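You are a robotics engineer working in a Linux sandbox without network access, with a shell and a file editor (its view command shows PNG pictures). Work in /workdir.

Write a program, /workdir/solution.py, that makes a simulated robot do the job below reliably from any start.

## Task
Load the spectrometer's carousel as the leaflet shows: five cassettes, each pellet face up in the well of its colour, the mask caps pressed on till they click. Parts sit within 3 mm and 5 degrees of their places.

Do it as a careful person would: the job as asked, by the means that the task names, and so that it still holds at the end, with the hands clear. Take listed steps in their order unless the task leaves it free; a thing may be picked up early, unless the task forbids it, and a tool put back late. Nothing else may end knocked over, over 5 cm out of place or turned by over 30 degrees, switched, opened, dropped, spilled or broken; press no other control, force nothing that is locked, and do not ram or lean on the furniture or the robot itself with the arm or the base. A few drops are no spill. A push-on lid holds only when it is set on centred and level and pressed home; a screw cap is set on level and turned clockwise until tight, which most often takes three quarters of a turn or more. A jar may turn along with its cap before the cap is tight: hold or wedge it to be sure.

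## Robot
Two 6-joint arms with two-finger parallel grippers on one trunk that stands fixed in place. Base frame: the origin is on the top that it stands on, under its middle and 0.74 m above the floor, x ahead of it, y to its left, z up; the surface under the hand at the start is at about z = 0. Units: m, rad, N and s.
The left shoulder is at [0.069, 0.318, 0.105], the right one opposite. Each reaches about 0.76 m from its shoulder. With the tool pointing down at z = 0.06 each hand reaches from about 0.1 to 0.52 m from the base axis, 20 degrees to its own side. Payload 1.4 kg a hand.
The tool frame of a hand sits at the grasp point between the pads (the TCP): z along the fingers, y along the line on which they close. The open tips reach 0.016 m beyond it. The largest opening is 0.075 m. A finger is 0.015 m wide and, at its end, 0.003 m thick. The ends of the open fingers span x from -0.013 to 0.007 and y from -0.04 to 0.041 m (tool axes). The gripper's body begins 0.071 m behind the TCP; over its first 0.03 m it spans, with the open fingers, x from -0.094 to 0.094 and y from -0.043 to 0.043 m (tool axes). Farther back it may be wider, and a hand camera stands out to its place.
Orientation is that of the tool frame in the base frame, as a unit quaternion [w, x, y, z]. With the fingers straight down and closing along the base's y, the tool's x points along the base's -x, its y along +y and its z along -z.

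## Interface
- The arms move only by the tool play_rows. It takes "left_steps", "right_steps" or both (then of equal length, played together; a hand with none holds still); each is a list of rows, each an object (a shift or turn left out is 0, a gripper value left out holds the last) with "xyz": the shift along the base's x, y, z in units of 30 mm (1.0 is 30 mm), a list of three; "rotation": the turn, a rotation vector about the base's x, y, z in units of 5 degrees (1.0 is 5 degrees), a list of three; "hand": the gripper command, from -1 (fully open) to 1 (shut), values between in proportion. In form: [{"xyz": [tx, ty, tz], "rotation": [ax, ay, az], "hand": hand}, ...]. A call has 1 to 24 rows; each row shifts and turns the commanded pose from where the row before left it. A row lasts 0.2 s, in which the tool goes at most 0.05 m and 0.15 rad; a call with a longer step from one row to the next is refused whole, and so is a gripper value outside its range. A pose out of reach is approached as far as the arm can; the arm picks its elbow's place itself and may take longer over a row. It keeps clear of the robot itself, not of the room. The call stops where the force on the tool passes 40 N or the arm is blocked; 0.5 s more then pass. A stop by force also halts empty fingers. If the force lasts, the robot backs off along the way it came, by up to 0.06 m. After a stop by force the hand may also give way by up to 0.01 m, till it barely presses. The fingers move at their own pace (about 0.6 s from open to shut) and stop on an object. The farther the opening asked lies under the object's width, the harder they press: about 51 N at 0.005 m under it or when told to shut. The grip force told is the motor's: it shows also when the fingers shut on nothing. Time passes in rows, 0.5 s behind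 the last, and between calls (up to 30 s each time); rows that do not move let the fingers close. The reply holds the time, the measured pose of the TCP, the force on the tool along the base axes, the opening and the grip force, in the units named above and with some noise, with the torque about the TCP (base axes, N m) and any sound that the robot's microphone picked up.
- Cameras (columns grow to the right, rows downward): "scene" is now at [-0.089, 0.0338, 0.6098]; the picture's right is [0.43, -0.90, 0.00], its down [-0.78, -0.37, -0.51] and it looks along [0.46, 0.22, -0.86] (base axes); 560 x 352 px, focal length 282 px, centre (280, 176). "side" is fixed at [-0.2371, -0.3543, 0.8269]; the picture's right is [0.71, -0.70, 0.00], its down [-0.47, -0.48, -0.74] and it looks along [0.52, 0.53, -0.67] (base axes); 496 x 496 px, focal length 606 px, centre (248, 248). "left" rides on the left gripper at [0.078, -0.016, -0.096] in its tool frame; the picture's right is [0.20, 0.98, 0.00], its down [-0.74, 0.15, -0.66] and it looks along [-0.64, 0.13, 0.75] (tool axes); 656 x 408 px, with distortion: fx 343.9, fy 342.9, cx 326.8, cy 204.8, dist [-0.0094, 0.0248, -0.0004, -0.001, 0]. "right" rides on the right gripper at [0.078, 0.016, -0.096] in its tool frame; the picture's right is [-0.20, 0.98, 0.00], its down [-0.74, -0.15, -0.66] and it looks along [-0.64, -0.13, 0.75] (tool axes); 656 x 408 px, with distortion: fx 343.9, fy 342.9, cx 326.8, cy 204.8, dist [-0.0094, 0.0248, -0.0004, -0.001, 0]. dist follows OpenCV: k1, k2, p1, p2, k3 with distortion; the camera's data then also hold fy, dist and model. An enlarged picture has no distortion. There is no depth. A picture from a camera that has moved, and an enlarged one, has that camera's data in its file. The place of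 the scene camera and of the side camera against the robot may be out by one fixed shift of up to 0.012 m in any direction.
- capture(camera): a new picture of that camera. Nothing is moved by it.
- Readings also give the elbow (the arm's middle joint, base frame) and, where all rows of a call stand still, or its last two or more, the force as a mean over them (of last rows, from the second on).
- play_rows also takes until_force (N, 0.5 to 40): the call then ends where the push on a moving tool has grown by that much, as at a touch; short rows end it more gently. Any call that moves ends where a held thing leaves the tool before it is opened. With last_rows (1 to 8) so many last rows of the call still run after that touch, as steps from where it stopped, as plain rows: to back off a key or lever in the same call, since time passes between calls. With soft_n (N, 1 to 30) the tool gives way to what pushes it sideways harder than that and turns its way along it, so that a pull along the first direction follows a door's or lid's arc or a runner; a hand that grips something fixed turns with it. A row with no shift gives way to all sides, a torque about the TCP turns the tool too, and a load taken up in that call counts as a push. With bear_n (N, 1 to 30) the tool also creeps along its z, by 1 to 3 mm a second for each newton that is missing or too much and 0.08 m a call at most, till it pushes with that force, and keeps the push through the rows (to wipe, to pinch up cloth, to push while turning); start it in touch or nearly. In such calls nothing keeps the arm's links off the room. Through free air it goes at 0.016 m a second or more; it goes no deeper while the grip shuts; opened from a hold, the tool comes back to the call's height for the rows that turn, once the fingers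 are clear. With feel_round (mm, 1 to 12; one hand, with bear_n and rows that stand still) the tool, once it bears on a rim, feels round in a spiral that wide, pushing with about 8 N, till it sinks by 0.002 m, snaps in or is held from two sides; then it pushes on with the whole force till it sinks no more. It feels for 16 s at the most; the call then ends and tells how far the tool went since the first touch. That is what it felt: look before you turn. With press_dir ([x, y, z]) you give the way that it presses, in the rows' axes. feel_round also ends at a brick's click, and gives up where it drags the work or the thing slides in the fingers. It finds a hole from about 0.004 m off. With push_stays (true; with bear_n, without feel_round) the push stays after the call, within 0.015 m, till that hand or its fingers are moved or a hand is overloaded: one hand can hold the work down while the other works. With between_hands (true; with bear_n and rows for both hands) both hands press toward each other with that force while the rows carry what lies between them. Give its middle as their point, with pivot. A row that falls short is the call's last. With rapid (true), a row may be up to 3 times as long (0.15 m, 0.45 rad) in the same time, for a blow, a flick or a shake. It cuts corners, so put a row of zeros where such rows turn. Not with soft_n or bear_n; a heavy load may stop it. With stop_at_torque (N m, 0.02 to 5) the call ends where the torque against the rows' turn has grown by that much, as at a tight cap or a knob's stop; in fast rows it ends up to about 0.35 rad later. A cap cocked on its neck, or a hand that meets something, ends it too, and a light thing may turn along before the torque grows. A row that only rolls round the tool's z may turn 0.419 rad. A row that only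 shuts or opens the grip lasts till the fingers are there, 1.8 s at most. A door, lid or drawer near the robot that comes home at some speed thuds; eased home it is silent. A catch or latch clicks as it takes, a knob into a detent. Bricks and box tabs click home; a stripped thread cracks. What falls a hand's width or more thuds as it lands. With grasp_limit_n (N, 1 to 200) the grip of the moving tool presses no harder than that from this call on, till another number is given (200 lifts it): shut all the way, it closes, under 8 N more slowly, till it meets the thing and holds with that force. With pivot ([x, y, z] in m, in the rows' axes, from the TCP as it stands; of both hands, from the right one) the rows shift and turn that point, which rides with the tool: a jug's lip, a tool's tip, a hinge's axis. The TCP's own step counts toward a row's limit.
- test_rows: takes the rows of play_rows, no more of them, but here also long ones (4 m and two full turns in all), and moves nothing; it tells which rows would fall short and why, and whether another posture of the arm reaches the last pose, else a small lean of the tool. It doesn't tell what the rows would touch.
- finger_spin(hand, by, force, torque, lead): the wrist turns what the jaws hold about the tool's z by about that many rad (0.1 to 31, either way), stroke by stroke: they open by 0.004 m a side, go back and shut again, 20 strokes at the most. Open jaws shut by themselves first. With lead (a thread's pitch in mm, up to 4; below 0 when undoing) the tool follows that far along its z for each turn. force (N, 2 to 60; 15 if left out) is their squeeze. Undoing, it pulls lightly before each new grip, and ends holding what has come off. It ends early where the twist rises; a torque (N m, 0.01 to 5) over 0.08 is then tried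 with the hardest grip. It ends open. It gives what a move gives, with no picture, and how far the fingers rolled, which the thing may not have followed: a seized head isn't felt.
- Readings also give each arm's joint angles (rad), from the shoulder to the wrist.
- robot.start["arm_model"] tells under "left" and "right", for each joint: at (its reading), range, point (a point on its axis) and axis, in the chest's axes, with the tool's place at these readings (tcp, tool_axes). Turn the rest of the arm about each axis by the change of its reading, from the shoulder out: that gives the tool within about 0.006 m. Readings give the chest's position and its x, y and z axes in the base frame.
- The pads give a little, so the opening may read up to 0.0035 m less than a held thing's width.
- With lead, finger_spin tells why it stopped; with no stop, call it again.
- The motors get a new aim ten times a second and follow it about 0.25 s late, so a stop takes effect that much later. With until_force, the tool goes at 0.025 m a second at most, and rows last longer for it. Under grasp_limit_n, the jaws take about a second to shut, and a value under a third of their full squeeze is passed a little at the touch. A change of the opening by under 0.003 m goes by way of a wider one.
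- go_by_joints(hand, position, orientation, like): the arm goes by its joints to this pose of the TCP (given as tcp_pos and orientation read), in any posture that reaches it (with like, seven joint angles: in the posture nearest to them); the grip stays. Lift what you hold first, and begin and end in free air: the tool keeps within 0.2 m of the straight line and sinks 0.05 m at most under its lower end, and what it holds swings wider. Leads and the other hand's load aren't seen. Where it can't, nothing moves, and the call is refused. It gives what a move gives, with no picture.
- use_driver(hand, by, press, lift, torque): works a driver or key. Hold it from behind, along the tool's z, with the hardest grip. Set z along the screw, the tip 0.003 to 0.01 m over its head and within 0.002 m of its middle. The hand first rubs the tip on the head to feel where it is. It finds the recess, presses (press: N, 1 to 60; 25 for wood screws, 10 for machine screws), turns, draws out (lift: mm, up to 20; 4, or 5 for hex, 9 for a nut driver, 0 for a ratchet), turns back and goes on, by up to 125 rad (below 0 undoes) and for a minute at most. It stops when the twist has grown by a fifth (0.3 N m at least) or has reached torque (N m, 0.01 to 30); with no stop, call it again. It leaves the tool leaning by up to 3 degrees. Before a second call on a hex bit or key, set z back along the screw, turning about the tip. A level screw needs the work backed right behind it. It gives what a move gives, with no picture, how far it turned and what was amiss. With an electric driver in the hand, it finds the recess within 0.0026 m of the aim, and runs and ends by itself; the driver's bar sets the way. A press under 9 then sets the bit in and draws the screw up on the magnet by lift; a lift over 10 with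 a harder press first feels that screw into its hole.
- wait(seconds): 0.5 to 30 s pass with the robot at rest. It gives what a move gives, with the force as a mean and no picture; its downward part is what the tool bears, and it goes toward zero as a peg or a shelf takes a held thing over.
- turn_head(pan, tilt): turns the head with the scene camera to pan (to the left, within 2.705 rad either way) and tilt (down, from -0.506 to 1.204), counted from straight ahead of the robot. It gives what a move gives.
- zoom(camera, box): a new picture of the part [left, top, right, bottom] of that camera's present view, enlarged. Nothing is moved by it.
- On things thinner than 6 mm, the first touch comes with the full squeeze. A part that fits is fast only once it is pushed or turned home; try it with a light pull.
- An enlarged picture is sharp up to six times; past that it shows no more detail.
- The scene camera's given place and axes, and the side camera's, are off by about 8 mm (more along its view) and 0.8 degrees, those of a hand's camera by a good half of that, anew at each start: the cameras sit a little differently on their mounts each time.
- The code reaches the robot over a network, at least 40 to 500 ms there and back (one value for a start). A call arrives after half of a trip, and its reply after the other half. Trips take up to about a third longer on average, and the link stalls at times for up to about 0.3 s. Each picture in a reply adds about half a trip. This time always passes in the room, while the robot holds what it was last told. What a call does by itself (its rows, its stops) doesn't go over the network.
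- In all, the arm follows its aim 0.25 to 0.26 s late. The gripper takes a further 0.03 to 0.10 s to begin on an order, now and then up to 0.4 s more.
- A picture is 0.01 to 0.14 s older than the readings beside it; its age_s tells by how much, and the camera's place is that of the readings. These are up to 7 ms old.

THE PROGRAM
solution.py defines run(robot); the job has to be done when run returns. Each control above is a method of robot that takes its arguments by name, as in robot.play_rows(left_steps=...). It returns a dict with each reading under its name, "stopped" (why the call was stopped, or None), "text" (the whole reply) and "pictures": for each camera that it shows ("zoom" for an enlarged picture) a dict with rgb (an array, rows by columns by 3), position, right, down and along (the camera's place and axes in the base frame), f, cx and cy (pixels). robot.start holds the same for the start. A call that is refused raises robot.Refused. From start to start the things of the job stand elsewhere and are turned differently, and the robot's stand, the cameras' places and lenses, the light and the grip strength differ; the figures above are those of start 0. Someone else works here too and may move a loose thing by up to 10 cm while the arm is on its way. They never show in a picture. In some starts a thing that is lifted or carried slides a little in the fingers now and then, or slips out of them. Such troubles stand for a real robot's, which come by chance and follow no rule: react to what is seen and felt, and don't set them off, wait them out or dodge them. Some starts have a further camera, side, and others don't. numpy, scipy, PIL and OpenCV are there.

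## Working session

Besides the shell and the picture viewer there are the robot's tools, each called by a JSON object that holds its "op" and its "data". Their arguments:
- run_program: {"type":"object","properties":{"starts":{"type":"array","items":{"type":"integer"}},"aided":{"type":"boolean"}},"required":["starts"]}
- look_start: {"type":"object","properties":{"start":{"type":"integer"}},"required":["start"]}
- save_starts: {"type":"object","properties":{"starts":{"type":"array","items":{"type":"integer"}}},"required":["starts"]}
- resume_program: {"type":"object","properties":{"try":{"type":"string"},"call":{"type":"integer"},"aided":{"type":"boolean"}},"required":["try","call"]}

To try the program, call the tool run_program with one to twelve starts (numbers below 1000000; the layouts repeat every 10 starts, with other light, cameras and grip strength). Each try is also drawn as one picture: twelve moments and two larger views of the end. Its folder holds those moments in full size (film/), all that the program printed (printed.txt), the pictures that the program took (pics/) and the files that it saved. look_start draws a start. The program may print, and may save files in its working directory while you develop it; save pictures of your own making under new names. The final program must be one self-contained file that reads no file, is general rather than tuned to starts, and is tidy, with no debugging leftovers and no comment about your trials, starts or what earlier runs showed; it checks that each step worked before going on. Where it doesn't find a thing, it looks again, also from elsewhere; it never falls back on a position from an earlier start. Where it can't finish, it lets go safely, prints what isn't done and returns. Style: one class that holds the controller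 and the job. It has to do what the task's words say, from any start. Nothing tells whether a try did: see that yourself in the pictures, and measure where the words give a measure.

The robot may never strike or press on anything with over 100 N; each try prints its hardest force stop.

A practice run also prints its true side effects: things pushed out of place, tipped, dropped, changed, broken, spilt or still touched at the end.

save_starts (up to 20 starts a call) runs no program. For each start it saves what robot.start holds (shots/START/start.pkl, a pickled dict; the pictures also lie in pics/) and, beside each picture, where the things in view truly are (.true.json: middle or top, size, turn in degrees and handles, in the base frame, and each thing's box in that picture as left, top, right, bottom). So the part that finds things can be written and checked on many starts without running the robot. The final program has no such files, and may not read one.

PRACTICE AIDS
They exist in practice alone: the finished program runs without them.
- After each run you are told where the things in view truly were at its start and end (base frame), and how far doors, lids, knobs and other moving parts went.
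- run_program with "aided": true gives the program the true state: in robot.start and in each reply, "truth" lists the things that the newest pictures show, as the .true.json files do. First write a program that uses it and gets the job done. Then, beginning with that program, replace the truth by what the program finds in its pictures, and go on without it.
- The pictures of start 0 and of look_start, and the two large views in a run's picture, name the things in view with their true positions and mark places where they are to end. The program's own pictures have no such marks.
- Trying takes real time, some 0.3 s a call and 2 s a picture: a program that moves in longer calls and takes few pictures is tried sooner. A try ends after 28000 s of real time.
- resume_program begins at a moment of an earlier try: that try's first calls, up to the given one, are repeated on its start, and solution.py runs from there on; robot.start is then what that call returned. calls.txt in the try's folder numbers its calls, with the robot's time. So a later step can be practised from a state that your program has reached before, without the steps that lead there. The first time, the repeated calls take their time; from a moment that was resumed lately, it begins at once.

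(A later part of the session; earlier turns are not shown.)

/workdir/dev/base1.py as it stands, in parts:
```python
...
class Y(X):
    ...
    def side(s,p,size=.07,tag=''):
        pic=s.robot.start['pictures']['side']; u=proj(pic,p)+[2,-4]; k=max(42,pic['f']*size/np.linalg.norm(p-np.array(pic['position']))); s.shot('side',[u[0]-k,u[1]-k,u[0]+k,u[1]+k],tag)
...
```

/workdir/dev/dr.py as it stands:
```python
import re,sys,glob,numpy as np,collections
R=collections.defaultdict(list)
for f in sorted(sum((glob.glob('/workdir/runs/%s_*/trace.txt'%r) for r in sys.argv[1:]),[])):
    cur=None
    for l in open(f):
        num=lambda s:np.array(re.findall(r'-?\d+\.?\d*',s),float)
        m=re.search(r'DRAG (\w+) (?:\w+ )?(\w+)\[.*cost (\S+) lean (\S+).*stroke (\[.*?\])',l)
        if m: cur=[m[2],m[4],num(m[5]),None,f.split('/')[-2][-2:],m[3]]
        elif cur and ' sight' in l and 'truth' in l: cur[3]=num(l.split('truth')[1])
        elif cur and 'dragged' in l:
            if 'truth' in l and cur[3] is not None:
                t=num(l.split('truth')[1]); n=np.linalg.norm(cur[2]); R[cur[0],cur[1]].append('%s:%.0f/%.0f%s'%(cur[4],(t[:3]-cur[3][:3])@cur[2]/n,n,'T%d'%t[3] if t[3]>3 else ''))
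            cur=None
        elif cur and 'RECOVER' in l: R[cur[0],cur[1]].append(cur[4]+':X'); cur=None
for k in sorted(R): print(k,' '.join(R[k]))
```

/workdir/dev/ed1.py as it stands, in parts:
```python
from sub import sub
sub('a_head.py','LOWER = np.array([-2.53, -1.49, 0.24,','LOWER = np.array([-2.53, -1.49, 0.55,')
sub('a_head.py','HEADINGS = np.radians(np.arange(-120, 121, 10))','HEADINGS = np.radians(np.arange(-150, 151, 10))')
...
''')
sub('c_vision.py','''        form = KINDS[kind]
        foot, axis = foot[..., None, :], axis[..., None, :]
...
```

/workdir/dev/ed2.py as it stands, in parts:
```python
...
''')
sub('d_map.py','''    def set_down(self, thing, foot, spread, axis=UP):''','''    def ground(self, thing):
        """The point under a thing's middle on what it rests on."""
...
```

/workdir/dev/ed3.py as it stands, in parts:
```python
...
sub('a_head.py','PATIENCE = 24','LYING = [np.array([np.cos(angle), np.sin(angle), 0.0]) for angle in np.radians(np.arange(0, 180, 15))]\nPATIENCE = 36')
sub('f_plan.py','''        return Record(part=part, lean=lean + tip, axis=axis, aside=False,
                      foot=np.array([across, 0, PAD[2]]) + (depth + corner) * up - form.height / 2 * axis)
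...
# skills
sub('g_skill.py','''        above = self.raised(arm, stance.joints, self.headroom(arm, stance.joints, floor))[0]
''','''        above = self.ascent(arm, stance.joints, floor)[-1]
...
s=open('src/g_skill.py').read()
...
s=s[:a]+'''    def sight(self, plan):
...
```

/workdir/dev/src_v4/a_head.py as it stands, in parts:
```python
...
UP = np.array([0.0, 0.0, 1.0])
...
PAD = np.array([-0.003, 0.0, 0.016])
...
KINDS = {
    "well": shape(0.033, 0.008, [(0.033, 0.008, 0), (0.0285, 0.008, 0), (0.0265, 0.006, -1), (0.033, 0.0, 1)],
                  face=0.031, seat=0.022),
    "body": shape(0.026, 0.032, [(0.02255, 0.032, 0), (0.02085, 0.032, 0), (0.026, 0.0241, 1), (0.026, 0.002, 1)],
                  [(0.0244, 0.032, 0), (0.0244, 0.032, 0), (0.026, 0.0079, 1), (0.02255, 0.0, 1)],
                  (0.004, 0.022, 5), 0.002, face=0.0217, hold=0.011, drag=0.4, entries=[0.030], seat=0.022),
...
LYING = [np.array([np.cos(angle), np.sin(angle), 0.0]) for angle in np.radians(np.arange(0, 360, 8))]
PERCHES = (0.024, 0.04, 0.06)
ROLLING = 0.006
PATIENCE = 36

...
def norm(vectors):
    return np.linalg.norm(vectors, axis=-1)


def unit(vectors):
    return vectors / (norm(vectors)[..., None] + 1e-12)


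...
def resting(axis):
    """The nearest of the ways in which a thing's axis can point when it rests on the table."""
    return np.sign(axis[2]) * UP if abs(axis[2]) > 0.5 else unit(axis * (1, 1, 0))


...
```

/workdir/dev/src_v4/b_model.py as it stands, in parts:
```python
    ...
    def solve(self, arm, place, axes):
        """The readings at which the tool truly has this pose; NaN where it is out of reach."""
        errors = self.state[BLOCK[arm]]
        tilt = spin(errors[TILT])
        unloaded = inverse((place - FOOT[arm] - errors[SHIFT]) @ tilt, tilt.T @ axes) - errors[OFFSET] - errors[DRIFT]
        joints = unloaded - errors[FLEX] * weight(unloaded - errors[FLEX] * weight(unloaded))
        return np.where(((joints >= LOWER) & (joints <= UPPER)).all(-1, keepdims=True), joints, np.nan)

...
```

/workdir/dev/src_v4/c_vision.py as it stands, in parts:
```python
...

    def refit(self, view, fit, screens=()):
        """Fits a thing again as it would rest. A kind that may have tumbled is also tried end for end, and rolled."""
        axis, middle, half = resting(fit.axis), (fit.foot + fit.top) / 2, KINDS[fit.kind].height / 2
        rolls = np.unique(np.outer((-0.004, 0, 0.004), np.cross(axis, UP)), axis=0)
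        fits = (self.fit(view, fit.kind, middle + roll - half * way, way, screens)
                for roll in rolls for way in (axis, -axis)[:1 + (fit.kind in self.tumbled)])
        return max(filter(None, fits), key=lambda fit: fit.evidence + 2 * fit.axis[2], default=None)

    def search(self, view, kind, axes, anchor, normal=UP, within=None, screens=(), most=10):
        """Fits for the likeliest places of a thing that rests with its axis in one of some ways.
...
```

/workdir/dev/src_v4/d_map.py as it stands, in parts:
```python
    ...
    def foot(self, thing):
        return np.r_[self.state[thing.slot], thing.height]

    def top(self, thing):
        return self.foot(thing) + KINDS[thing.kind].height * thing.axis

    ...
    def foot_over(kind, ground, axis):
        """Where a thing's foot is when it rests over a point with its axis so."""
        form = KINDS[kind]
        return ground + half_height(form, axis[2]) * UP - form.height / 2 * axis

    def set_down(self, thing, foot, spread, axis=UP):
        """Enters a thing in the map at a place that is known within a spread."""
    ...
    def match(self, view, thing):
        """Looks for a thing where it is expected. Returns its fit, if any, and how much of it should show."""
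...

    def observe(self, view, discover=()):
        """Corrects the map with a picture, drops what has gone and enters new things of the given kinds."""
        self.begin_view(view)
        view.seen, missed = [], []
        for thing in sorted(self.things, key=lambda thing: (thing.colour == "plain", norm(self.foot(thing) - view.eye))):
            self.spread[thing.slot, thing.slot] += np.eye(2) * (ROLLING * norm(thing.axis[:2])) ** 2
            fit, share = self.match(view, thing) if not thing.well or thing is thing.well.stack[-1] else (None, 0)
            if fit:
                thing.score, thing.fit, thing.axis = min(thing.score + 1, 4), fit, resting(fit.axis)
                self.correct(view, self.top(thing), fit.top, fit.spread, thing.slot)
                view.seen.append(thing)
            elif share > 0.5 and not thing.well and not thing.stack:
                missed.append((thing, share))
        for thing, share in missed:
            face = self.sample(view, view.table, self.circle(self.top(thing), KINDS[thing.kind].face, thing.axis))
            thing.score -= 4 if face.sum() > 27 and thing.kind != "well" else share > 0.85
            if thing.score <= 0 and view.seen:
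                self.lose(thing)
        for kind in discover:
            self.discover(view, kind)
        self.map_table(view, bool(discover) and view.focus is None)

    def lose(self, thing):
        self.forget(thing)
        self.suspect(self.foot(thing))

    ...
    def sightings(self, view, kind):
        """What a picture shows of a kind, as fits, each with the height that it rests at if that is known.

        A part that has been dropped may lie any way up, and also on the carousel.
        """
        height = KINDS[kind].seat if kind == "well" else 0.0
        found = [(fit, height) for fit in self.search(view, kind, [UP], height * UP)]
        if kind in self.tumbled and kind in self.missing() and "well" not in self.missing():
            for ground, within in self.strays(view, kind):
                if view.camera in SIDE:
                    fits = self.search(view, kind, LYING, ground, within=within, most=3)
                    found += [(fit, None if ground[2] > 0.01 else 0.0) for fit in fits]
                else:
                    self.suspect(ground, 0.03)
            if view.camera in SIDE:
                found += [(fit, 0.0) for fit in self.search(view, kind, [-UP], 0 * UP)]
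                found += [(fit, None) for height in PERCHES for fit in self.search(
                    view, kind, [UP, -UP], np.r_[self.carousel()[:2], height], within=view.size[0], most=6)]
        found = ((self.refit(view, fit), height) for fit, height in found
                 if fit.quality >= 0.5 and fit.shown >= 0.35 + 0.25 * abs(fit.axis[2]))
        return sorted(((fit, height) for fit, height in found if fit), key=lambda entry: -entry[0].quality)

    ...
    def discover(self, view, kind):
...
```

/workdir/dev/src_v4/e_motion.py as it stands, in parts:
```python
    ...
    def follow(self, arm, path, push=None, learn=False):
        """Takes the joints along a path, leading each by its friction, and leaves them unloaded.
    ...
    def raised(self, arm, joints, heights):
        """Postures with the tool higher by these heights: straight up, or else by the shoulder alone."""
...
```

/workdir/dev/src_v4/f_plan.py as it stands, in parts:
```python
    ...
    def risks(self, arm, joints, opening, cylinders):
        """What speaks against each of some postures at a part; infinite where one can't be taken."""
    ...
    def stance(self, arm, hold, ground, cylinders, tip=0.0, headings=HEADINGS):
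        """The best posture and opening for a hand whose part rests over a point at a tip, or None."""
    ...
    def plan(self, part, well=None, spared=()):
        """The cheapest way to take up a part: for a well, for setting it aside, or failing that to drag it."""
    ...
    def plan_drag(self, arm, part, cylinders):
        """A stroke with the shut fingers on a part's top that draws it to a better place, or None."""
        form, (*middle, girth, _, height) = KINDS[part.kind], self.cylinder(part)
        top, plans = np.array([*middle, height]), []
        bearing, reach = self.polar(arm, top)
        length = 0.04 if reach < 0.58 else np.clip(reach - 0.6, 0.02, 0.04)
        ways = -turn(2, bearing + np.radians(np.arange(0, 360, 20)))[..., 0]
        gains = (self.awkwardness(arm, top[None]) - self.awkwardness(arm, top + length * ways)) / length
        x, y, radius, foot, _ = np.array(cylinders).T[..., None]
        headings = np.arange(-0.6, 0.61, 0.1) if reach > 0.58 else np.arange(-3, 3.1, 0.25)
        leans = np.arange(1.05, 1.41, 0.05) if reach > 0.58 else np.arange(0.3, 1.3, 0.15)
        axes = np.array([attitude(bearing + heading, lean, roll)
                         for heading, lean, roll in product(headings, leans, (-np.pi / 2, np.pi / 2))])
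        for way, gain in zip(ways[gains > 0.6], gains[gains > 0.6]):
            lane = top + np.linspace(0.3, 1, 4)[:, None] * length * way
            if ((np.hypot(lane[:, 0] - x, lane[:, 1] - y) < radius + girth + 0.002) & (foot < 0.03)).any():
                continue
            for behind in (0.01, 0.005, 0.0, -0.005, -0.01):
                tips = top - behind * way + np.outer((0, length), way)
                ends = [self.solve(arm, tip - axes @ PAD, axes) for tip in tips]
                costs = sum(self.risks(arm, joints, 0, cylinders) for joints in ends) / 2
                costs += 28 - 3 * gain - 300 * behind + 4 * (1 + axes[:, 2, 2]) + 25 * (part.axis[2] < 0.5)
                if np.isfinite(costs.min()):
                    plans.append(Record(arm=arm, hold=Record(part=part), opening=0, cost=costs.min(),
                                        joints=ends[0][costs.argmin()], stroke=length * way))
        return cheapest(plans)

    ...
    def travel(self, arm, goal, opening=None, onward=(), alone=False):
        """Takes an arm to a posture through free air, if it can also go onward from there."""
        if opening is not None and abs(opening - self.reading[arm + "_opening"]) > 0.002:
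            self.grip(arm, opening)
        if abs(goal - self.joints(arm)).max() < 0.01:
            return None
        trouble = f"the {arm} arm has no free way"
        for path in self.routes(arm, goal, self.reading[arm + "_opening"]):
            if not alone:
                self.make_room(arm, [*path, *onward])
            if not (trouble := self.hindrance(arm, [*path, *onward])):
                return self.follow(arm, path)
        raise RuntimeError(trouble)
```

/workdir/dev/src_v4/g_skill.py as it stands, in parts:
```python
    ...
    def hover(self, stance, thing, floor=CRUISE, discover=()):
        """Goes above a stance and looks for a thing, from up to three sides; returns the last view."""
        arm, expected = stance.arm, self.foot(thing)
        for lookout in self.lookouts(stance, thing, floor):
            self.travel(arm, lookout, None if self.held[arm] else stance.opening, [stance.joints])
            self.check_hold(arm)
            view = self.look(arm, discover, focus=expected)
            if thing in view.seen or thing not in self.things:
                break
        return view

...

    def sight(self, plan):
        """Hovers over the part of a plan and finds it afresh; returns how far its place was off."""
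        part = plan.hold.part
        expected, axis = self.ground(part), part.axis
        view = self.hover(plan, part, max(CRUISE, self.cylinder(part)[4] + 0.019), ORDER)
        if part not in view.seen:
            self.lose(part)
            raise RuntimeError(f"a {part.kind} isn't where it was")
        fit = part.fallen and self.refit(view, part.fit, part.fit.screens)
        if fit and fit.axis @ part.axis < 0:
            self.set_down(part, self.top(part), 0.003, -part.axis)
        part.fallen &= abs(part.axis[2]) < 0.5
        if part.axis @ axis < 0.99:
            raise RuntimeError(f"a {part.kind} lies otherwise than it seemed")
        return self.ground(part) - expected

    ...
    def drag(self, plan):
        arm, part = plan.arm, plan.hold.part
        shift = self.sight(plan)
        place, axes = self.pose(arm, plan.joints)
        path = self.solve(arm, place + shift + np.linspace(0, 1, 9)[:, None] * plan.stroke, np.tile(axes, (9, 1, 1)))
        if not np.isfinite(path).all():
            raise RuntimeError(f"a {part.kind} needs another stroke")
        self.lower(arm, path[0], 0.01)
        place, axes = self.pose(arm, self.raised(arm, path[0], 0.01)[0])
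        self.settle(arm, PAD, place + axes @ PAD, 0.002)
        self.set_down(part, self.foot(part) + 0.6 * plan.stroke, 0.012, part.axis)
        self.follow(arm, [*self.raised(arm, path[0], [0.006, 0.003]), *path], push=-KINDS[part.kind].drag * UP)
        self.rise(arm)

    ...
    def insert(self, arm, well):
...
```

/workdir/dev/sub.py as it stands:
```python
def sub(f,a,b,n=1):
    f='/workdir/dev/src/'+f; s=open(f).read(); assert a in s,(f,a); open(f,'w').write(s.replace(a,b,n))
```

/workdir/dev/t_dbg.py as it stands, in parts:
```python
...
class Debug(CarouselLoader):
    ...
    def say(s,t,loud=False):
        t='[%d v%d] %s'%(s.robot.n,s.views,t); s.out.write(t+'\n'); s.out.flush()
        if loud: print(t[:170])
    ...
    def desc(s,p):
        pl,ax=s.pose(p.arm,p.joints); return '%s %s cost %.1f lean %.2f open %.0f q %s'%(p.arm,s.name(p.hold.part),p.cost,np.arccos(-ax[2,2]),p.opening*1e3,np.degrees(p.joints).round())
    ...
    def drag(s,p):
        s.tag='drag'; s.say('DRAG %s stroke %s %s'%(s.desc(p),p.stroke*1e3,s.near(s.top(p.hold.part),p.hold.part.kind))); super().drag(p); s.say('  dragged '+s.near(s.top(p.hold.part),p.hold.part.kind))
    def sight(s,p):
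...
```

```bash
cd /workdir/dev; export OMP_NUM_THREADS=1 OPENBLAS_NUM_THREADS=1; cat > /tmp/e.py <<'E'
import sys; sys.path.insert(0,'/workdir/dev')
from sub import sub
sub('f_plan.py','''        if opening is not None and abs(opening - self.reading[arm + "_opening"]) > 0.002:''','''        if opening is not None and not self.held[arm] and abs(opening - self.reading[arm + "_opening"]) > 0.002:''')
sub('f_plan.py','''        """Takes an arm to a posture through free air, if it can also go onward from there."""''','''        """Takes an arm to a posture through free air, if it can also go onward from there; a held part stays held."""''')
sub('g_skill.py','''None if self.held[arm] else stance.opening, [stance.joints])''','''stance.opening, [stance.joints])''')
sub('d_map.py','''    def observe(self, view, discover=()):''','''    def trace(self, view, thing):
        """Matches a thing at its place or, failing that, as if it had been nudged."""
        fit, share = self.match(view, thing)
        if not fit and share > 0.5 and not thing.well:
            self.spread[thing.slot, thing.slot] += np.eye(2) * NUDGE ** 2
            fit, _ = self.match(view, thing)
            if not fit or fit.quality < 0.65:
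                self.spread[thing.slot, thing.slot] -= np.eye(2) * NUDGE ** 2
                return None, share
        return fit, share

    def observe(self, view, discover=()):''')
sub('d_map.py','fit, share = self.match(view, thing) if not thing.well or','fit, share = self.trace(view, thing) if not thing.well or')
sub('a_head.py','ROLLING = 0.006\n','ROLLING, NUDGE = 0.006, 0.005\n')
sub('c_vision.py','''    def refit(self, view, fit, screens=()):
        """Fits a thing again as it would rest. A kind that may have tumbled is also tried end for end, and rolled."""''','''    def refit(self, view, fit, screens=(), fallen=True):
        """Fits a thing again as it would rest. One that may have fallen is also tried end for end, and rolled."""''')
sub('c_vision.py','[:1 + (fit.kind in self.tumbled)])','[:1 + fallen])')
sub('d_map.py','((self.refit(view, fit), height) for fit','((self.refit(view, fit, fallen=kind in self.tumbled), height) for fit')
sub('g_skill.py','''    def sight(self, plan):''','''    def reconsider(self, view, part):
        """Tries the other ways in which a part could rest, if it has fallen or fits poorly."""
        fit, screens, ground = part.fit, part.fit.screens, self.ground(part)
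        if fit.quality < 0.85:
            axes, within = LYING if abs(part.axis[2]) > 0.5 else [UP], 0.02 * view.focal[0] / norm(fit.top - view.eye)
            for other in self.search(view, part.kind, axes, ground, within=within, screens=screens, most=3):
                other = self.refit(view, other, screens)
                if other and other.quality > max(fit.quality, part.fit.quality + 0.12):
                    fit, part.fallen = other, True
        fit = part.fallen and self.refit(view, fit, screens) or fit
        axis = resting(fit.axis)
        if axis @ part.axis < 0.5:
            ground[:2] = (fit.foot + fit.top)[:2] / 2
            self.set_down(part, self.foot_over(part.kind, ground, axis), 0.004, axis)
        part.fallen &= abs(axis[2]) < 0.5

    def sight(self, plan):''')
sub('g_skill.py','''            self.lose(part)
            raise RuntimeError(f"a {part.kind} isn't where it was")
        fit = part.fallen and self.refit(view, part.fit, part.fit.screens)
        if fit and fit.axis @ part.axis < 0:
            self.set_down(part, self.top(part), 0.003, -part.axis)
        part.fallen &= abs(part.axis[2]) < 0.5
''','''            self.lose(part)
            self.discover(view, part.kind)
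            raise RuntimeError(f"a {part.kind} isn't where it was")
        self.reconsider(view, part)
''')
sub('f_plan.py','''        leans = np.arange(1.05, 1.41, 0.05) if reach > 0.58 else np.arange(0.3, 1.3, 0.15)
''','''        leans = np.arange(0.95, 1.41, 0.05) if reach > 0.58 else np.arange(0.3, 1.3, 0.15)
''')
sub('f_plan.py','''            for behind in (0.01, 0.005, 0.0, -0.005, -0.01):
                tips = top - behind * way + np.outer((0, length), way)
                ends = [self.solve(arm, tip - axes @ PAD, axes) for tip in tips]
                costs = sum(self.risks(arm, joints, 0, cylinders) for joints in ends) / 2
                costs += 28 - 3 * gain - 300 * behind + 4 * (1 + axes[:, 2, 2]) + 25 * (part.axis[2] < 0.5)
                if np.isfinite(costs.min()):
                    plans.append(Record(arm=arm, hold=Record(part=part), opening=0, cost=costs.min(),
                                        joints=ends[0][costs.argmin()], stroke=length * way))
''','''            wedged = (abs(np.arccos(-axes[:, 2, 2]) - 1.05) < 0.11) & (unit(axes[:, :2, 2]) @ way[:2] < -0.93)
            strokes = [(behind, form.drag, axes) for behind in (0.01, 0.005, 0.0, -0.005, -0.01)]
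            if wedged.any() and abs(part.axis[2]) > 0.5:
                strokes.append((form.edges[0, 0, 0] + 0.007, 3.0, axes[wedged]))
            for behind, force, tools in strokes:
                tips = top - behind * way + np.outer((0, length), way)
                ends = [self.solve(arm, tip - tools @ PAD, tools) for tip in tips]
                costs = sum(self.risks(arm, joints, 0, cylinders) for joints in ends) / 2
                costs += 28 - 3 * gain - 300 * behind + 4 * (1 + tools[:, 2, 2]) + 25 * (part.axis[2] < 0.5)
                if np.isfinite(costs.min()):
                    plans.append(Record(arm=arm, hold=Record(part=part), opening=0, cost=costs.min(),
                                        joints=ends[0][costs.argmin()], stroke=length * way, force=force))
''')
sub('f_plan.py','''        """A stroke with the shut fingers on a part's top that draws it to a better place, or None."""''','''        """A stroke with the shut fingers on a part's top that draws it to a better place, or None.

        It holds best where the fingers reach past the far rim and bear on it with their sloping side.
        """''')
sub('g_skill.py','''        self.set_down(part, self.foot(part) + 0.6 * plan.stroke, 0.012, part.axis)
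        self.follow(arm, [*self.raised(arm, path[0], [0.006, 0.003]), *path], push=-KINDS[part.kind].drag * UP)''','''        self.set_down(part, self.foot(part) + 0.7 * plan.stroke, 0.012, part.axis)
        self.tumbled.add(part.kind)
        self.follow(arm, [*self.raised(arm, path[0], [0.006, 0.003]), *path], push=-plan.force * UP)''')
sub('../t_dbg.py',"s.say('DRAG %s stroke %s %s'%(s.desc(p),p.stroke*1e3,","s.say('DRAG %s F%.0f stroke %s %s'%(s.desc(p),p.force,p.stroke*1e3,")
sub('../dr.py',"cur=[m[2],m[4],","cur=[m[2]+('W' if ' F3 ' in l else ''),m[4],")
E
python3 /tmp/e.py; python3 tv.py 032_start46 37 38 -k well | cut -c1-150
f(){ grep -v "lookouts" ../runs/032_start$1/trace.txt | awk -v a=$2 -v b=$3 '{n=substr($1,2)+0} n>=a&&n<=b' | cut -c1-150; echo; }; f 48 115 165; f 51 505 535; f 56 845 870; f 49 44 60
```

```text
37 well black [418.3 260.5  22. ] shown 0.98 share 0.56 ('q 0.28', 'black', array([-0.6, -0.6,  1.4]), 's 1.5')
[115 v25]   settle [ 0.1 -2.3 -1.7] -> [-0.6  0.8 -2.5] in 1
[121 v25]   settle [-1.  -1.  -2.3] -> [-0.7  1.4 -2.2] in 5
[123 v25]   held w 50.7 foot err [-1.9 -0.  -1.8]
[123 v25] INSERT body white well[302.3 176.8]
[126 v26]   look left seen 9 new [] lost [] missing []
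[126 v26]   hold dfoot [ 0.3 -0.4 -0.3] daxis [-0.5  0.   0.3] at [298.8 177.4  71.2] truth[299. 170.  71.] tilt 1
[132 v26]   settle [-3.   0.7 -0.7] -> [-0.4  0.3 -0.2] in 5
[133 v26]   entered [-1.4  0.6  3.5] (mouth 8)
[135 v26]   seated [-1.4  0.1  3.6] snap False F [0.8, -1.0, 2.8] truth[302. 169.  41.] tilt 0
[135 v26] RECOVER RuntimeError: the body didn't go in
[136 v26] INSERT body white well[302.4 176.8]
[139 v27]   look left seen 8 new [] lost [] missing []
[139 v27]   hold dfoot [0.1 0.  0.2] daxis [-0.2  0.   0.1] at [302.3 176.3  74.3] truth[303. 169.  74.] tilt 1
[141 v27]   settle [ 0.5 -0.8  0.4] -> [-0.2  0.  -0.1] in 1
[142 v27]   entered [0.1 0.1 3.9] (mouth 8)
[144 v27]   seated [ 0.7 -0.8  3.8] snap False F [0.5, -1.0, 2.0] truth[302. 169.  41.] tilt 1
[144 v27] RECOVER RuntimeError: the body didn't go in
[145 v27] INSERT body white well[302.4 176.7]
[148 v28]   look left seen 9 new [] lost [] missing []
[148 v28]   hold dfoot [-0.2 -0.   0.1] daxis [ 0.2  0.  -0.1] at [301.5 176.5  74.7] truth[302. 169.  74.] tilt 1
[150 v28]   settle [-0.7 -1.2  0.7] -> [-0.2  0.1 -0.1] in 1
[151 v28]   entered [-2.2  0.3  3.7] (mouth 8)
[153 v28]   seated [-2.  -0.2  3.6] snap False F [1.0, -1.3, 1.1] truth[302. 169.  41.] tilt 0
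[153 v28] RECOVER RuntimeError: the body didn't go in
[154 v28] ASIDE
[154 v28]   spot [330. 410.   0.] axis [0. 0. 1.] fall 0.00 lean 0.50 0.8s
[157 v29]   look left seen 2 new [] lost [] missing []
[163 v30]   look left seen 3 new [] lost [] missing []
[163 v30] DRAG left body[758.9 487.5] cost 26.6 lean 1.30 open 0 q [  4.  73.  47. -17. -37.  72.] stroke [-22.9 -32.8  -0. ] truth[758. 478.  16.] ti

[505 v70]   settle [-1.  -1.1 -4.3] -> [-0.8 -0.8  0.4] in 2
[507 v70]   settle [-0.4 -2.9 -3. ] -> [ 0.  -0.5  0.9] in 1
[509 v70]   held w 37.8 foot err [-0.5  0.   0.5]
[509 v70] INSERT support red well[390.3 244.4]
[512 v71]   look left seen 7 new [] lost [] missing []
[512 v71]   hold dfoot [0.7 0.1 0.1] daxis [ 0. -0. -0.] at [385.1 242.7  98.5] truth[379. 249.  99.] tilt 1
[518 v71]   settle [-1.2  0.7 -3.4] -> [-3.1  2.  -0.4] in 5
[519 v71]   entered [-2.5  1.5 27.2] (mouth 28)
[521 v71]   seated [ 9.4 -2.6 14.9] snap False F [0.2, 1.4, 2.7] truth[388. 250.  62.] tilt 15
[521 v71] RECOVER RuntimeError: the support didn't go in
[522 v71] INSERT support red well[390.3 244.4]
[525 v72]   look left seen 8 new [] lost [] missing []
[525 v72] RECOVER RuntimeError: the support in the fingers isn't recognised
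[526 v72] ASIDE
[526 v72]   spot [350. 350.   0.] axis [0. 0. 1.] fall 0.00 lean 0.30 0.5s
[529 v73]   look left seen 5 new [] lost [] missing []
[535 v74]   look left seen 6 new [] lost [] missing []
[535 v74] PICK left support[339.7 345.2] cost 0.0 lean 0.30 open 53 q [ 10.  -3. 125.  41.  -1.   0.]

[847 v126]   look right seen 0 new [] lost [] missing []
[850 v127]   look right seen 1 new ['cap[-82.  -89.5]'] lost [] missing []
[853 v128]   look right seen 2 new [] lost ['cap[-30.1 -95.6]'] missing []
[853 v128] RECOVER RuntimeError: a cap isn't where it was
[853 v128] PICK right cap[-90.8 -95. ] cost 7.1 lean 0.50 open 69 q [133. -16. 138.  39.  26.  45.] ASIDE
[856 v129]   look right seen 1 new [] lost [] missing []
[859 v130]   look right seen 0 new [] lost [] missing []
[862 v131]   look right seen 1 new [] lost [] missing []
[862 v131]   sight [ 2.4 -0.1  0. ] q 0.78 
[863 v131]   settle [1.  0.6 0.2] -> [1.  0.6 0.2] in 0
[864 v131]   settle [ 0.1 -0.  -0.1] -> [ 0.1 -0.  -0.1] in 0
[866 v131]   held w 54.1 foot err [ 2.4 -0.   1.4]
[866 v131] ASIDE
[866 v131]   spot [150.   0.   0.] axis [0. 0. 1.] fall 0.00 lean 0.52 0.8s
[869 v132]   look right seen 0 new [] lost [] missing []

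[45 v15]   look right seen 13 new [] lost [] missing []
[45 v15]   base [ 4.4 11.2  4.3] off [ 1.   0.1  0.   1.5  3.7 -1.5] mount [ 3.8  1.  -1.4]
[45 v15] PICK right body[ 241.3 -257.3] cost 0.5 lean 0.30 open 66 q [ 12. -25. 147.  42.   6.  33.]
[49 v16]   look right seen 10 new [] lost ['body[ 240.9 -256.6]'] missing ['body']
[49 v16] RECOVER RuntimeError: a body isn't where it was
[50 v16] EXPLORE ['body']
[54 v17]   look right seen 10 new ['body[ 235.4 -181.6]'] lost [] missing []
[54 v17] PICK right body[ 235.4 -181.6] cost 0.7 lean 0.10 open 66 q [ 30.  -9. 135.  46.  -3.  11.]
[58 v18]   look right seen 7 new [] lost [] missing []
[58 v18]   sight [0.1 0.3 0. ] q 0.95 truth[ 235. -187.   16.] tilt 0
[59 v18]   settle [ 0.6 -0.8  0.7] -> [ 0.6 -0.8  0.7] in 0
[60 v18]   settle [-0.   0.7  0.4] -> [-0.   0.7  0.4] in 0
```

```bash
cd /workdir/dev; wc -l src/*.py; cat build.sh; cat src/a_head.py
```

```text
   221 src/a_head.py
    91 src/b_model.py
   308 src/c_vision.py
   350 src/d_map.py
   137 src/e_motion.py
   274 src/f_plan.py
   240 src/g_skill.py
   206 src/h_job.py
     4 src/z_run.py
  1831 total
#!/bin/sh
# build.sh [tail.py]: assembles solution.py; with a tail, a practice version
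cd /workdir/dev; cat src/*.py "$@" > ../solution.py; python3 -m py_compile ../solution.py && wc -l ../solution.py; rm -rf ../__pycache__
"""Loads the spectrometer's carousel in the leaflet's order: bodies, supports, pellets, mask caps.

Every thing is found by fitting its outline to the edges in a picture. One Kalman filter holds the
places of the things together with the errors of the arms and cameras, so each picture also
calibrates the robot. Lengths are in metres, angles in radians; the table top is z = 0.
"""
from itertools import islice, product
from types import SimpleNamespace as Record

import cv2
import numpy as np
from scipy.optimize import linear_sum_assignment
from scipy.spatial.transform import Rotation

UP = np.array([0.0, 0.0, 1.0])

# The arms. Joints: swing, shoulder, elbow, wrist pitch, wrist yaw, roll.
SIDE = {"left": 1, "right": -1}
FOOT = {arm: np.array([0.06, 0.3 * side, 0.0]) for arm, side in SIDE.items()}
LINKS = ((2, (0.02, 0, 0.105)), (1, (0, 0, 0.264)), (1, (-0.06, 0, 0.245)),
         (1, (0, 0, 0.074)), (0, (0, 0, 0)), (2, (0.044, 0, 0.1663)))
LINK_RADII = np.array([40, 40, 40, 40, 40, 40, 40, 40, 50, 62, 62, 52, 40, 40, 40]) / 1000
LOWER = np.array([-2.53, -1.49, 0.55, -1.49, -1.49, -2.01])
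UPPER = np.array([2.53, 2.01, 3.0, 1.49, 1.49, 2.01])
STIFFNESS = np.array([80.0, 80.0, 80.0, 10.0, 10.0, 10.0])
LAG = np.array([0.007, 0.005, 0.006, 0.018, 0.016, 0.011])
LAG_PER_LOAD = np.array([0.0, 0.0027, 0.0024, 0.0, 0.0, 0.0])
SWING, SHOULDER = np.eye(6)[:2]
FOLDED = np.array([0.0, -0.62, 2.08, 1.42, 0.0, 0.0])
WIDEST = 0.075
PAD = np.array([-0.003, 0.0, 0.016])
FINGERTIP = np.array([0.005, 0.039, 0.016])
LEANS = np.arange(-0.6, 1.05, 0.1)
HEADINGS = np.radians(np.arange(-150, 151, 10))
CRUISE = 0.058
STEADY_ELBOW = 0.72

# The robot's own guard: balls (x, y, z, radius) on one side of the hand, the first two on its finger, are
# kept from rods (end, end, radius) in the pole and the feet.
GUARDED = np.array([(-6, 0, -9, 24), (-9, 7, -61, 32), (-78, 44, -73, 31), (-5, 33, -72, 18),
                    (-44, 0, -110, 40), (-44, 0, -160, 38)]) / 1000
OWN_PARTS = [((0.03, 0, 0), (-0.166, 0, 0.55), 0.016), ((0, 0, 0.02), (0, 0, 0.024), 0.047)]
OWN_PARTS += [(foot + (0, -0.072, 0.044), foot + (0, 0.072, 0.044), 0.03) for foot in FOOT.values()]
OWN_PARTS += [(foot, foot + 0.105 * UP, 0.025) for foot in FOOT.values()]

# What the filter holds for each camera, with the spread expected before any picture.
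SHIFT, TILT, MOUNT_SHIFT, MOUNT_TURN = slice(0, 3), slice(3, 6), slice(6, 9), slice(9, 12)
OFFSET, FLEX, DRIFT = slice(12, 18), slice(18, 24), slice(24, 30)
ARM_SPREAD = np.r_[0.015, 0.015, 0.006, 0.012, 0.012, 0.0, 0.004, 0.004, 0.006, [0.01] * 3,
                   0.02, 0.012, 0.012, 0.05, 0.05, 0.05, 0.0, 0.001, 0.001, 0.015, 0.015, 0.0,
                   0.002, 0.001, 0.001, 0.002, 0.002, 0.002]
SCENE_SPREAD = np.r_[0.002, 0.002, 0.008, 0.002, 0.002, 0.002, 0.006, 0.006, 0.01, [0.012] * 3]
GATE = 4.5
BLOCK = {"left": slice(0, 30), "right": slice(30, 60), "scene": slice(60, 72)}

# The map of bare table.
CELL = 0.01
GROUND = np.dstack(np.meshgrid(np.arange(-0.75, 1.05, CELL), np.arange(-1.25, 1.25, CELL), [0.0],
                               indexing="ij"))


def shape(radius, height, circles, under=None, wall=(), chamfer=0.0, **more):
    """A round thing, with points on its edges as seen from above and, turned over, from below.

    Circles are (radius, height, side): 0 on top, 1 outside, -1 inside; its rim is the first.
    """
    spans = {0: np.arange(0, 360, 10), 1: np.arange(-80, 81, 10), -1: np.arange(120, 241, 10)}
    flank = np.linspace(*wall) if wall else np.zeros(0)
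    r, z, angle, side, flank = np.moveaxis([
        [(r, z, np.radians(angle), side, 0) for r, z, side in edges for angle in spans[side]]
        + [(radius, z, 0, 0, hand) for z in heights for hand in (-1, 1)]
        for edges, heights in ((circles, flank), (under or circles, height - flank))], -1, 0)
    return Record(radius=radius, height=height, edges=np.array([r, z, chamfer * (z == chamfer)]), angle=angle[0],
                  side=side[0], flank=flank[0], rim=np.arange(r.shape[1]) < 36, **more)


# face: radius at which the colour shows; hold: height of the fingertips on the part; drag: the push
# (N) under which it slides without tipping; entries and seat: heights of its foot in the carousel
# where it meets a guide and where it rests.
KINDS = {
    "well": shape(0.033, 0.008, [(0.033, 0.008, 0), (0.0285, 0.008, 0), (0.0265, 0.006, -1), (0.033, 0.0, 1)],
                  face=0.031, seat=0.022),
    "body": shape(0.026, 0.032, [(0.02255, 0.032, 0), (0.02085, 0.032, 0), (0.026, 0.0241, 1), (0.026, 0.002, 1)],
                  [(0.0244, 0.032, 0), (0.0244, 0.032, 0), (0.026, 0.0079, 1), (0.02255, 0.0, 1)],
                  (0.004, 0.022, 5), 0.002, face=0.0217, hold=0.011, drag=0.4, entries=[0.030], seat=0.022),
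    "support": shape(0.01945, 0.039, [(0.01945, 0.039, 0), (0.01745, 0.039, 0), (0.01945, 0.0025, 1)],
                     [(0.01945, 0.0365, 0), (0.017, 0.039, 0), (0.01945, 0.0, 1)],
                     (0.005, 0.036, 9), 0.0025, face=0.008, hold=0.0295, drag=1.0, entries=[0.054], seat=0.026),
    "pellet": shape(0.0157, 0.0107, [(0.0157, 0.0107, 0), (0.0158, 0.0054, 1)], [(0.0158, 0.0107, 0), (0.0157, 0.0, 1)],
                    (0.006, 0.01, 2), face=0.008, hold=0.0035, drag=6.0, entries=[0.065], seat=0.062),
    "cap": shape(0.0273, 0.0306, [(0.0273, 0.0306, 0), (0.0146, 0.0306, 0), (0.0273, 0.0008, 1)],
                 [(0.0273, 0.0306, 0), (0.0248, 0.0306, 0), (0.0273, 0.0, 1)],
                 (0.003, 0.028, 7), face=0.021, hold=0.012, drag=2.0, entries=[0.067, 0.054], seat=0.046),
}
ORDER = ("body", "support", "pellet", "cap")
PITCH_RADIUS, DISC_RADIUS = 0.07, 0.108
LYING = [np.array([np.cos(angle), np.sin(angle), 0.0]) for angle in np.radians(np.arange(0, 360, 8))]
PERCHES = (0.024, 0.04, 0.06)
ROLLING, NUDGE = 0.006, 0.005
PATIENCE = 36

# Redness, yellowness and brightness against the table's.
TONES = {"green": (-0.72, 0.16, -0.17), "black": (-0.03, -0.16, -1.15), "orange": (0.45, 0.56, -0.22),
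         "white": (-0.06, -0.13, 0.33), "red": (0.74, -0.03, -0.9)}


def norm(vectors):
    return np.linalg.norm(vectors, axis=-1)


def unit(vectors):
    return vectors / (norm(vectors)[..., None] + 1e-12)


def wrapped(angle):
    return (angle + np.pi) % (2 * np.pi) - np.pi


def from_rod(points, start, end):
    """The distances of points from a straight piece between two ends."""
    along = np.subtract(end, start)
    share = ((points - start) * along).sum(-1) / (along * along).sum(-1)
    return norm(points - start - share.clip(0, 1)[..., None] * along)


def any_plan(plans):
    return next(filter(None, plans), None)


def cheapest(plans):
    return min(filter(None, plans), key=lambda plan: plan.cost, default=None)


def spin(vector):
    return Rotation.from_rotvec(vector).as_matrix()


def turn(axis, angle):
    """Rotation matrices about the x, y or z axis (0, 1, 2)."""
    matrix = np.zeros(np.shape(angle) + (3, 3))
    i, j = (axis + 1) % 3, (axis + 2) % 3
    matrix[..., axis, axis] = 1
    matrix[..., i, i] = matrix[..., j, j] = np.cos(angle)
    matrix[..., j, i], matrix[..., i, j] = np.sin(angle), -np.sin(angle)
    return matrix


def attitude(heading, lean, roll=0.0):
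    """Tool axes with the fingers leaning from straight down toward a heading."""
    return turn(2, heading) @ turn(1, np.pi - lean) @ turn(2, roll)


def folded(joints, share=1.0):
    """A posture drawn in toward the folded one, at the same swing."""
    return joints + share * (FOLDED - joints) * (1 - SWING)


def half_height(form, upward):
    """Half the height that a thing takes up when its axis has this upward part."""
    return form.height / 2 * abs(upward) + form.radius * np.sqrt(max(0.0, 1 - upward ** 2))


def resting(axis):
    """The nearest of the ways in which a thing's axis can point when it rests on the table."""
    return np.sign(axis[2]) * UP if abs(axis[2]) > 0.5 else unit(axis * (1, 1, 0))


def held_as(part, foot, axis, aside=False):
    """A part's place in a tool's frame, with the lean of the tool at which the part is upright."""
    axis = unit(axis * (1, 0, 1))
    return Record(part=part, foot=foot, axis=axis, lean=np.arctan2(-axis[0], -axis[2]), aside=aside)


def forward(joints):
    """The ends of the links, the TCP last, and the tool's axes, seen from the arm's foot."""
    axes, place, places = np.eye(3), np.zeros(3), []
    for j, (axis, link) in enumerate(LINKS):
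        axes = axes @ turn(axis, joints[..., j])
        place = place + axes @ link
        places.append(place)
    return np.stack(places, -2), axes


def inverse(place, axes):
    """The elbow-up joints for a tool pose seen from the arm's foot; NaN where there are none."""
    wrist = place - axes @ LINKS[5][1]
    swing = np.arctan2(wrist[..., 1], wrist[..., 0])
    local = turn(2, -swing) @ axes
    pitch = (np.arctan2(local[..., 0, 2], local[..., 2, 2]) + 1) % (2 * np.pi) - 1
    out = norm(wrist[..., :2]) - 0.02 - 0.074 * np.sin(pitch)
    high = wrist[..., 2] - 0.105 - 0.074 * np.cos(pitch)
    upper, fore = 0.264, np.hypot(0.06, 0.245)
    cosine = (out ** 2 + high ** 2 - upper ** 2 - fore ** 2) / (2 * upper * fore)
    bend = np.arccos(np.where(abs(cosine) <= 1, cosine, np.nan))
    shoulder = np.arctan2(out, high) - np.arctan2(fore * np.sin(bend), upper + fore * cosine)
    elbow = bend + np.arctan2(0.06, 0.245)
    return np.stack([swing, shoulder, elbow, pitch - shoulder - elbow,
                     -np.arcsin(np.clip(local[..., 1, 2], -1, 1)),
                     np.arctan2(local[..., 1, 0], local[..., 1, 1])], -1)


def weight(joints):
    """Roughly the torque of the arm's own weight on each joint (N m)."""
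    pitch, yaw = joints[..., 1:4].sum(-1), joints[..., 4]
    wrist = np.sin(pitch) * (0.4 + 0.65 * np.cos(yaw))
    elbow = wrist + 4.0 * np.sin(joints[..., 1] + joints[..., 2] - 0.24)
    shoulder = elbow + 7.5 * np.sin(joints[..., 1])
    return np.stack([0 * yaw, shoulder, elbow, wrist, 0.65 * np.cos(pitch) * np.sin(yaw), 0 * yaw], -1)


def finger_points(opening):
    """Points on the inner and outer faces of both fingers, in the tool's frame."""
    points = []
    for back in (0.0, 0.008, 0.018, 0.03, 0.044, 0.06, 0.076):
        width = 0.015 + 0.95 * back + 0.6 * max(0.0, back - 0.044)
        for x in np.linspace(0.005, 0.005 - width, 2 + int(width / 0.02)):
            points += [(x, opening / 2 + y, 0.016 - back) for y in (0.0, 0.003 + 0.33 * back)]
    return np.array(points), np.array(points) * (1, -1, 1)


class CarouselLoader:
```

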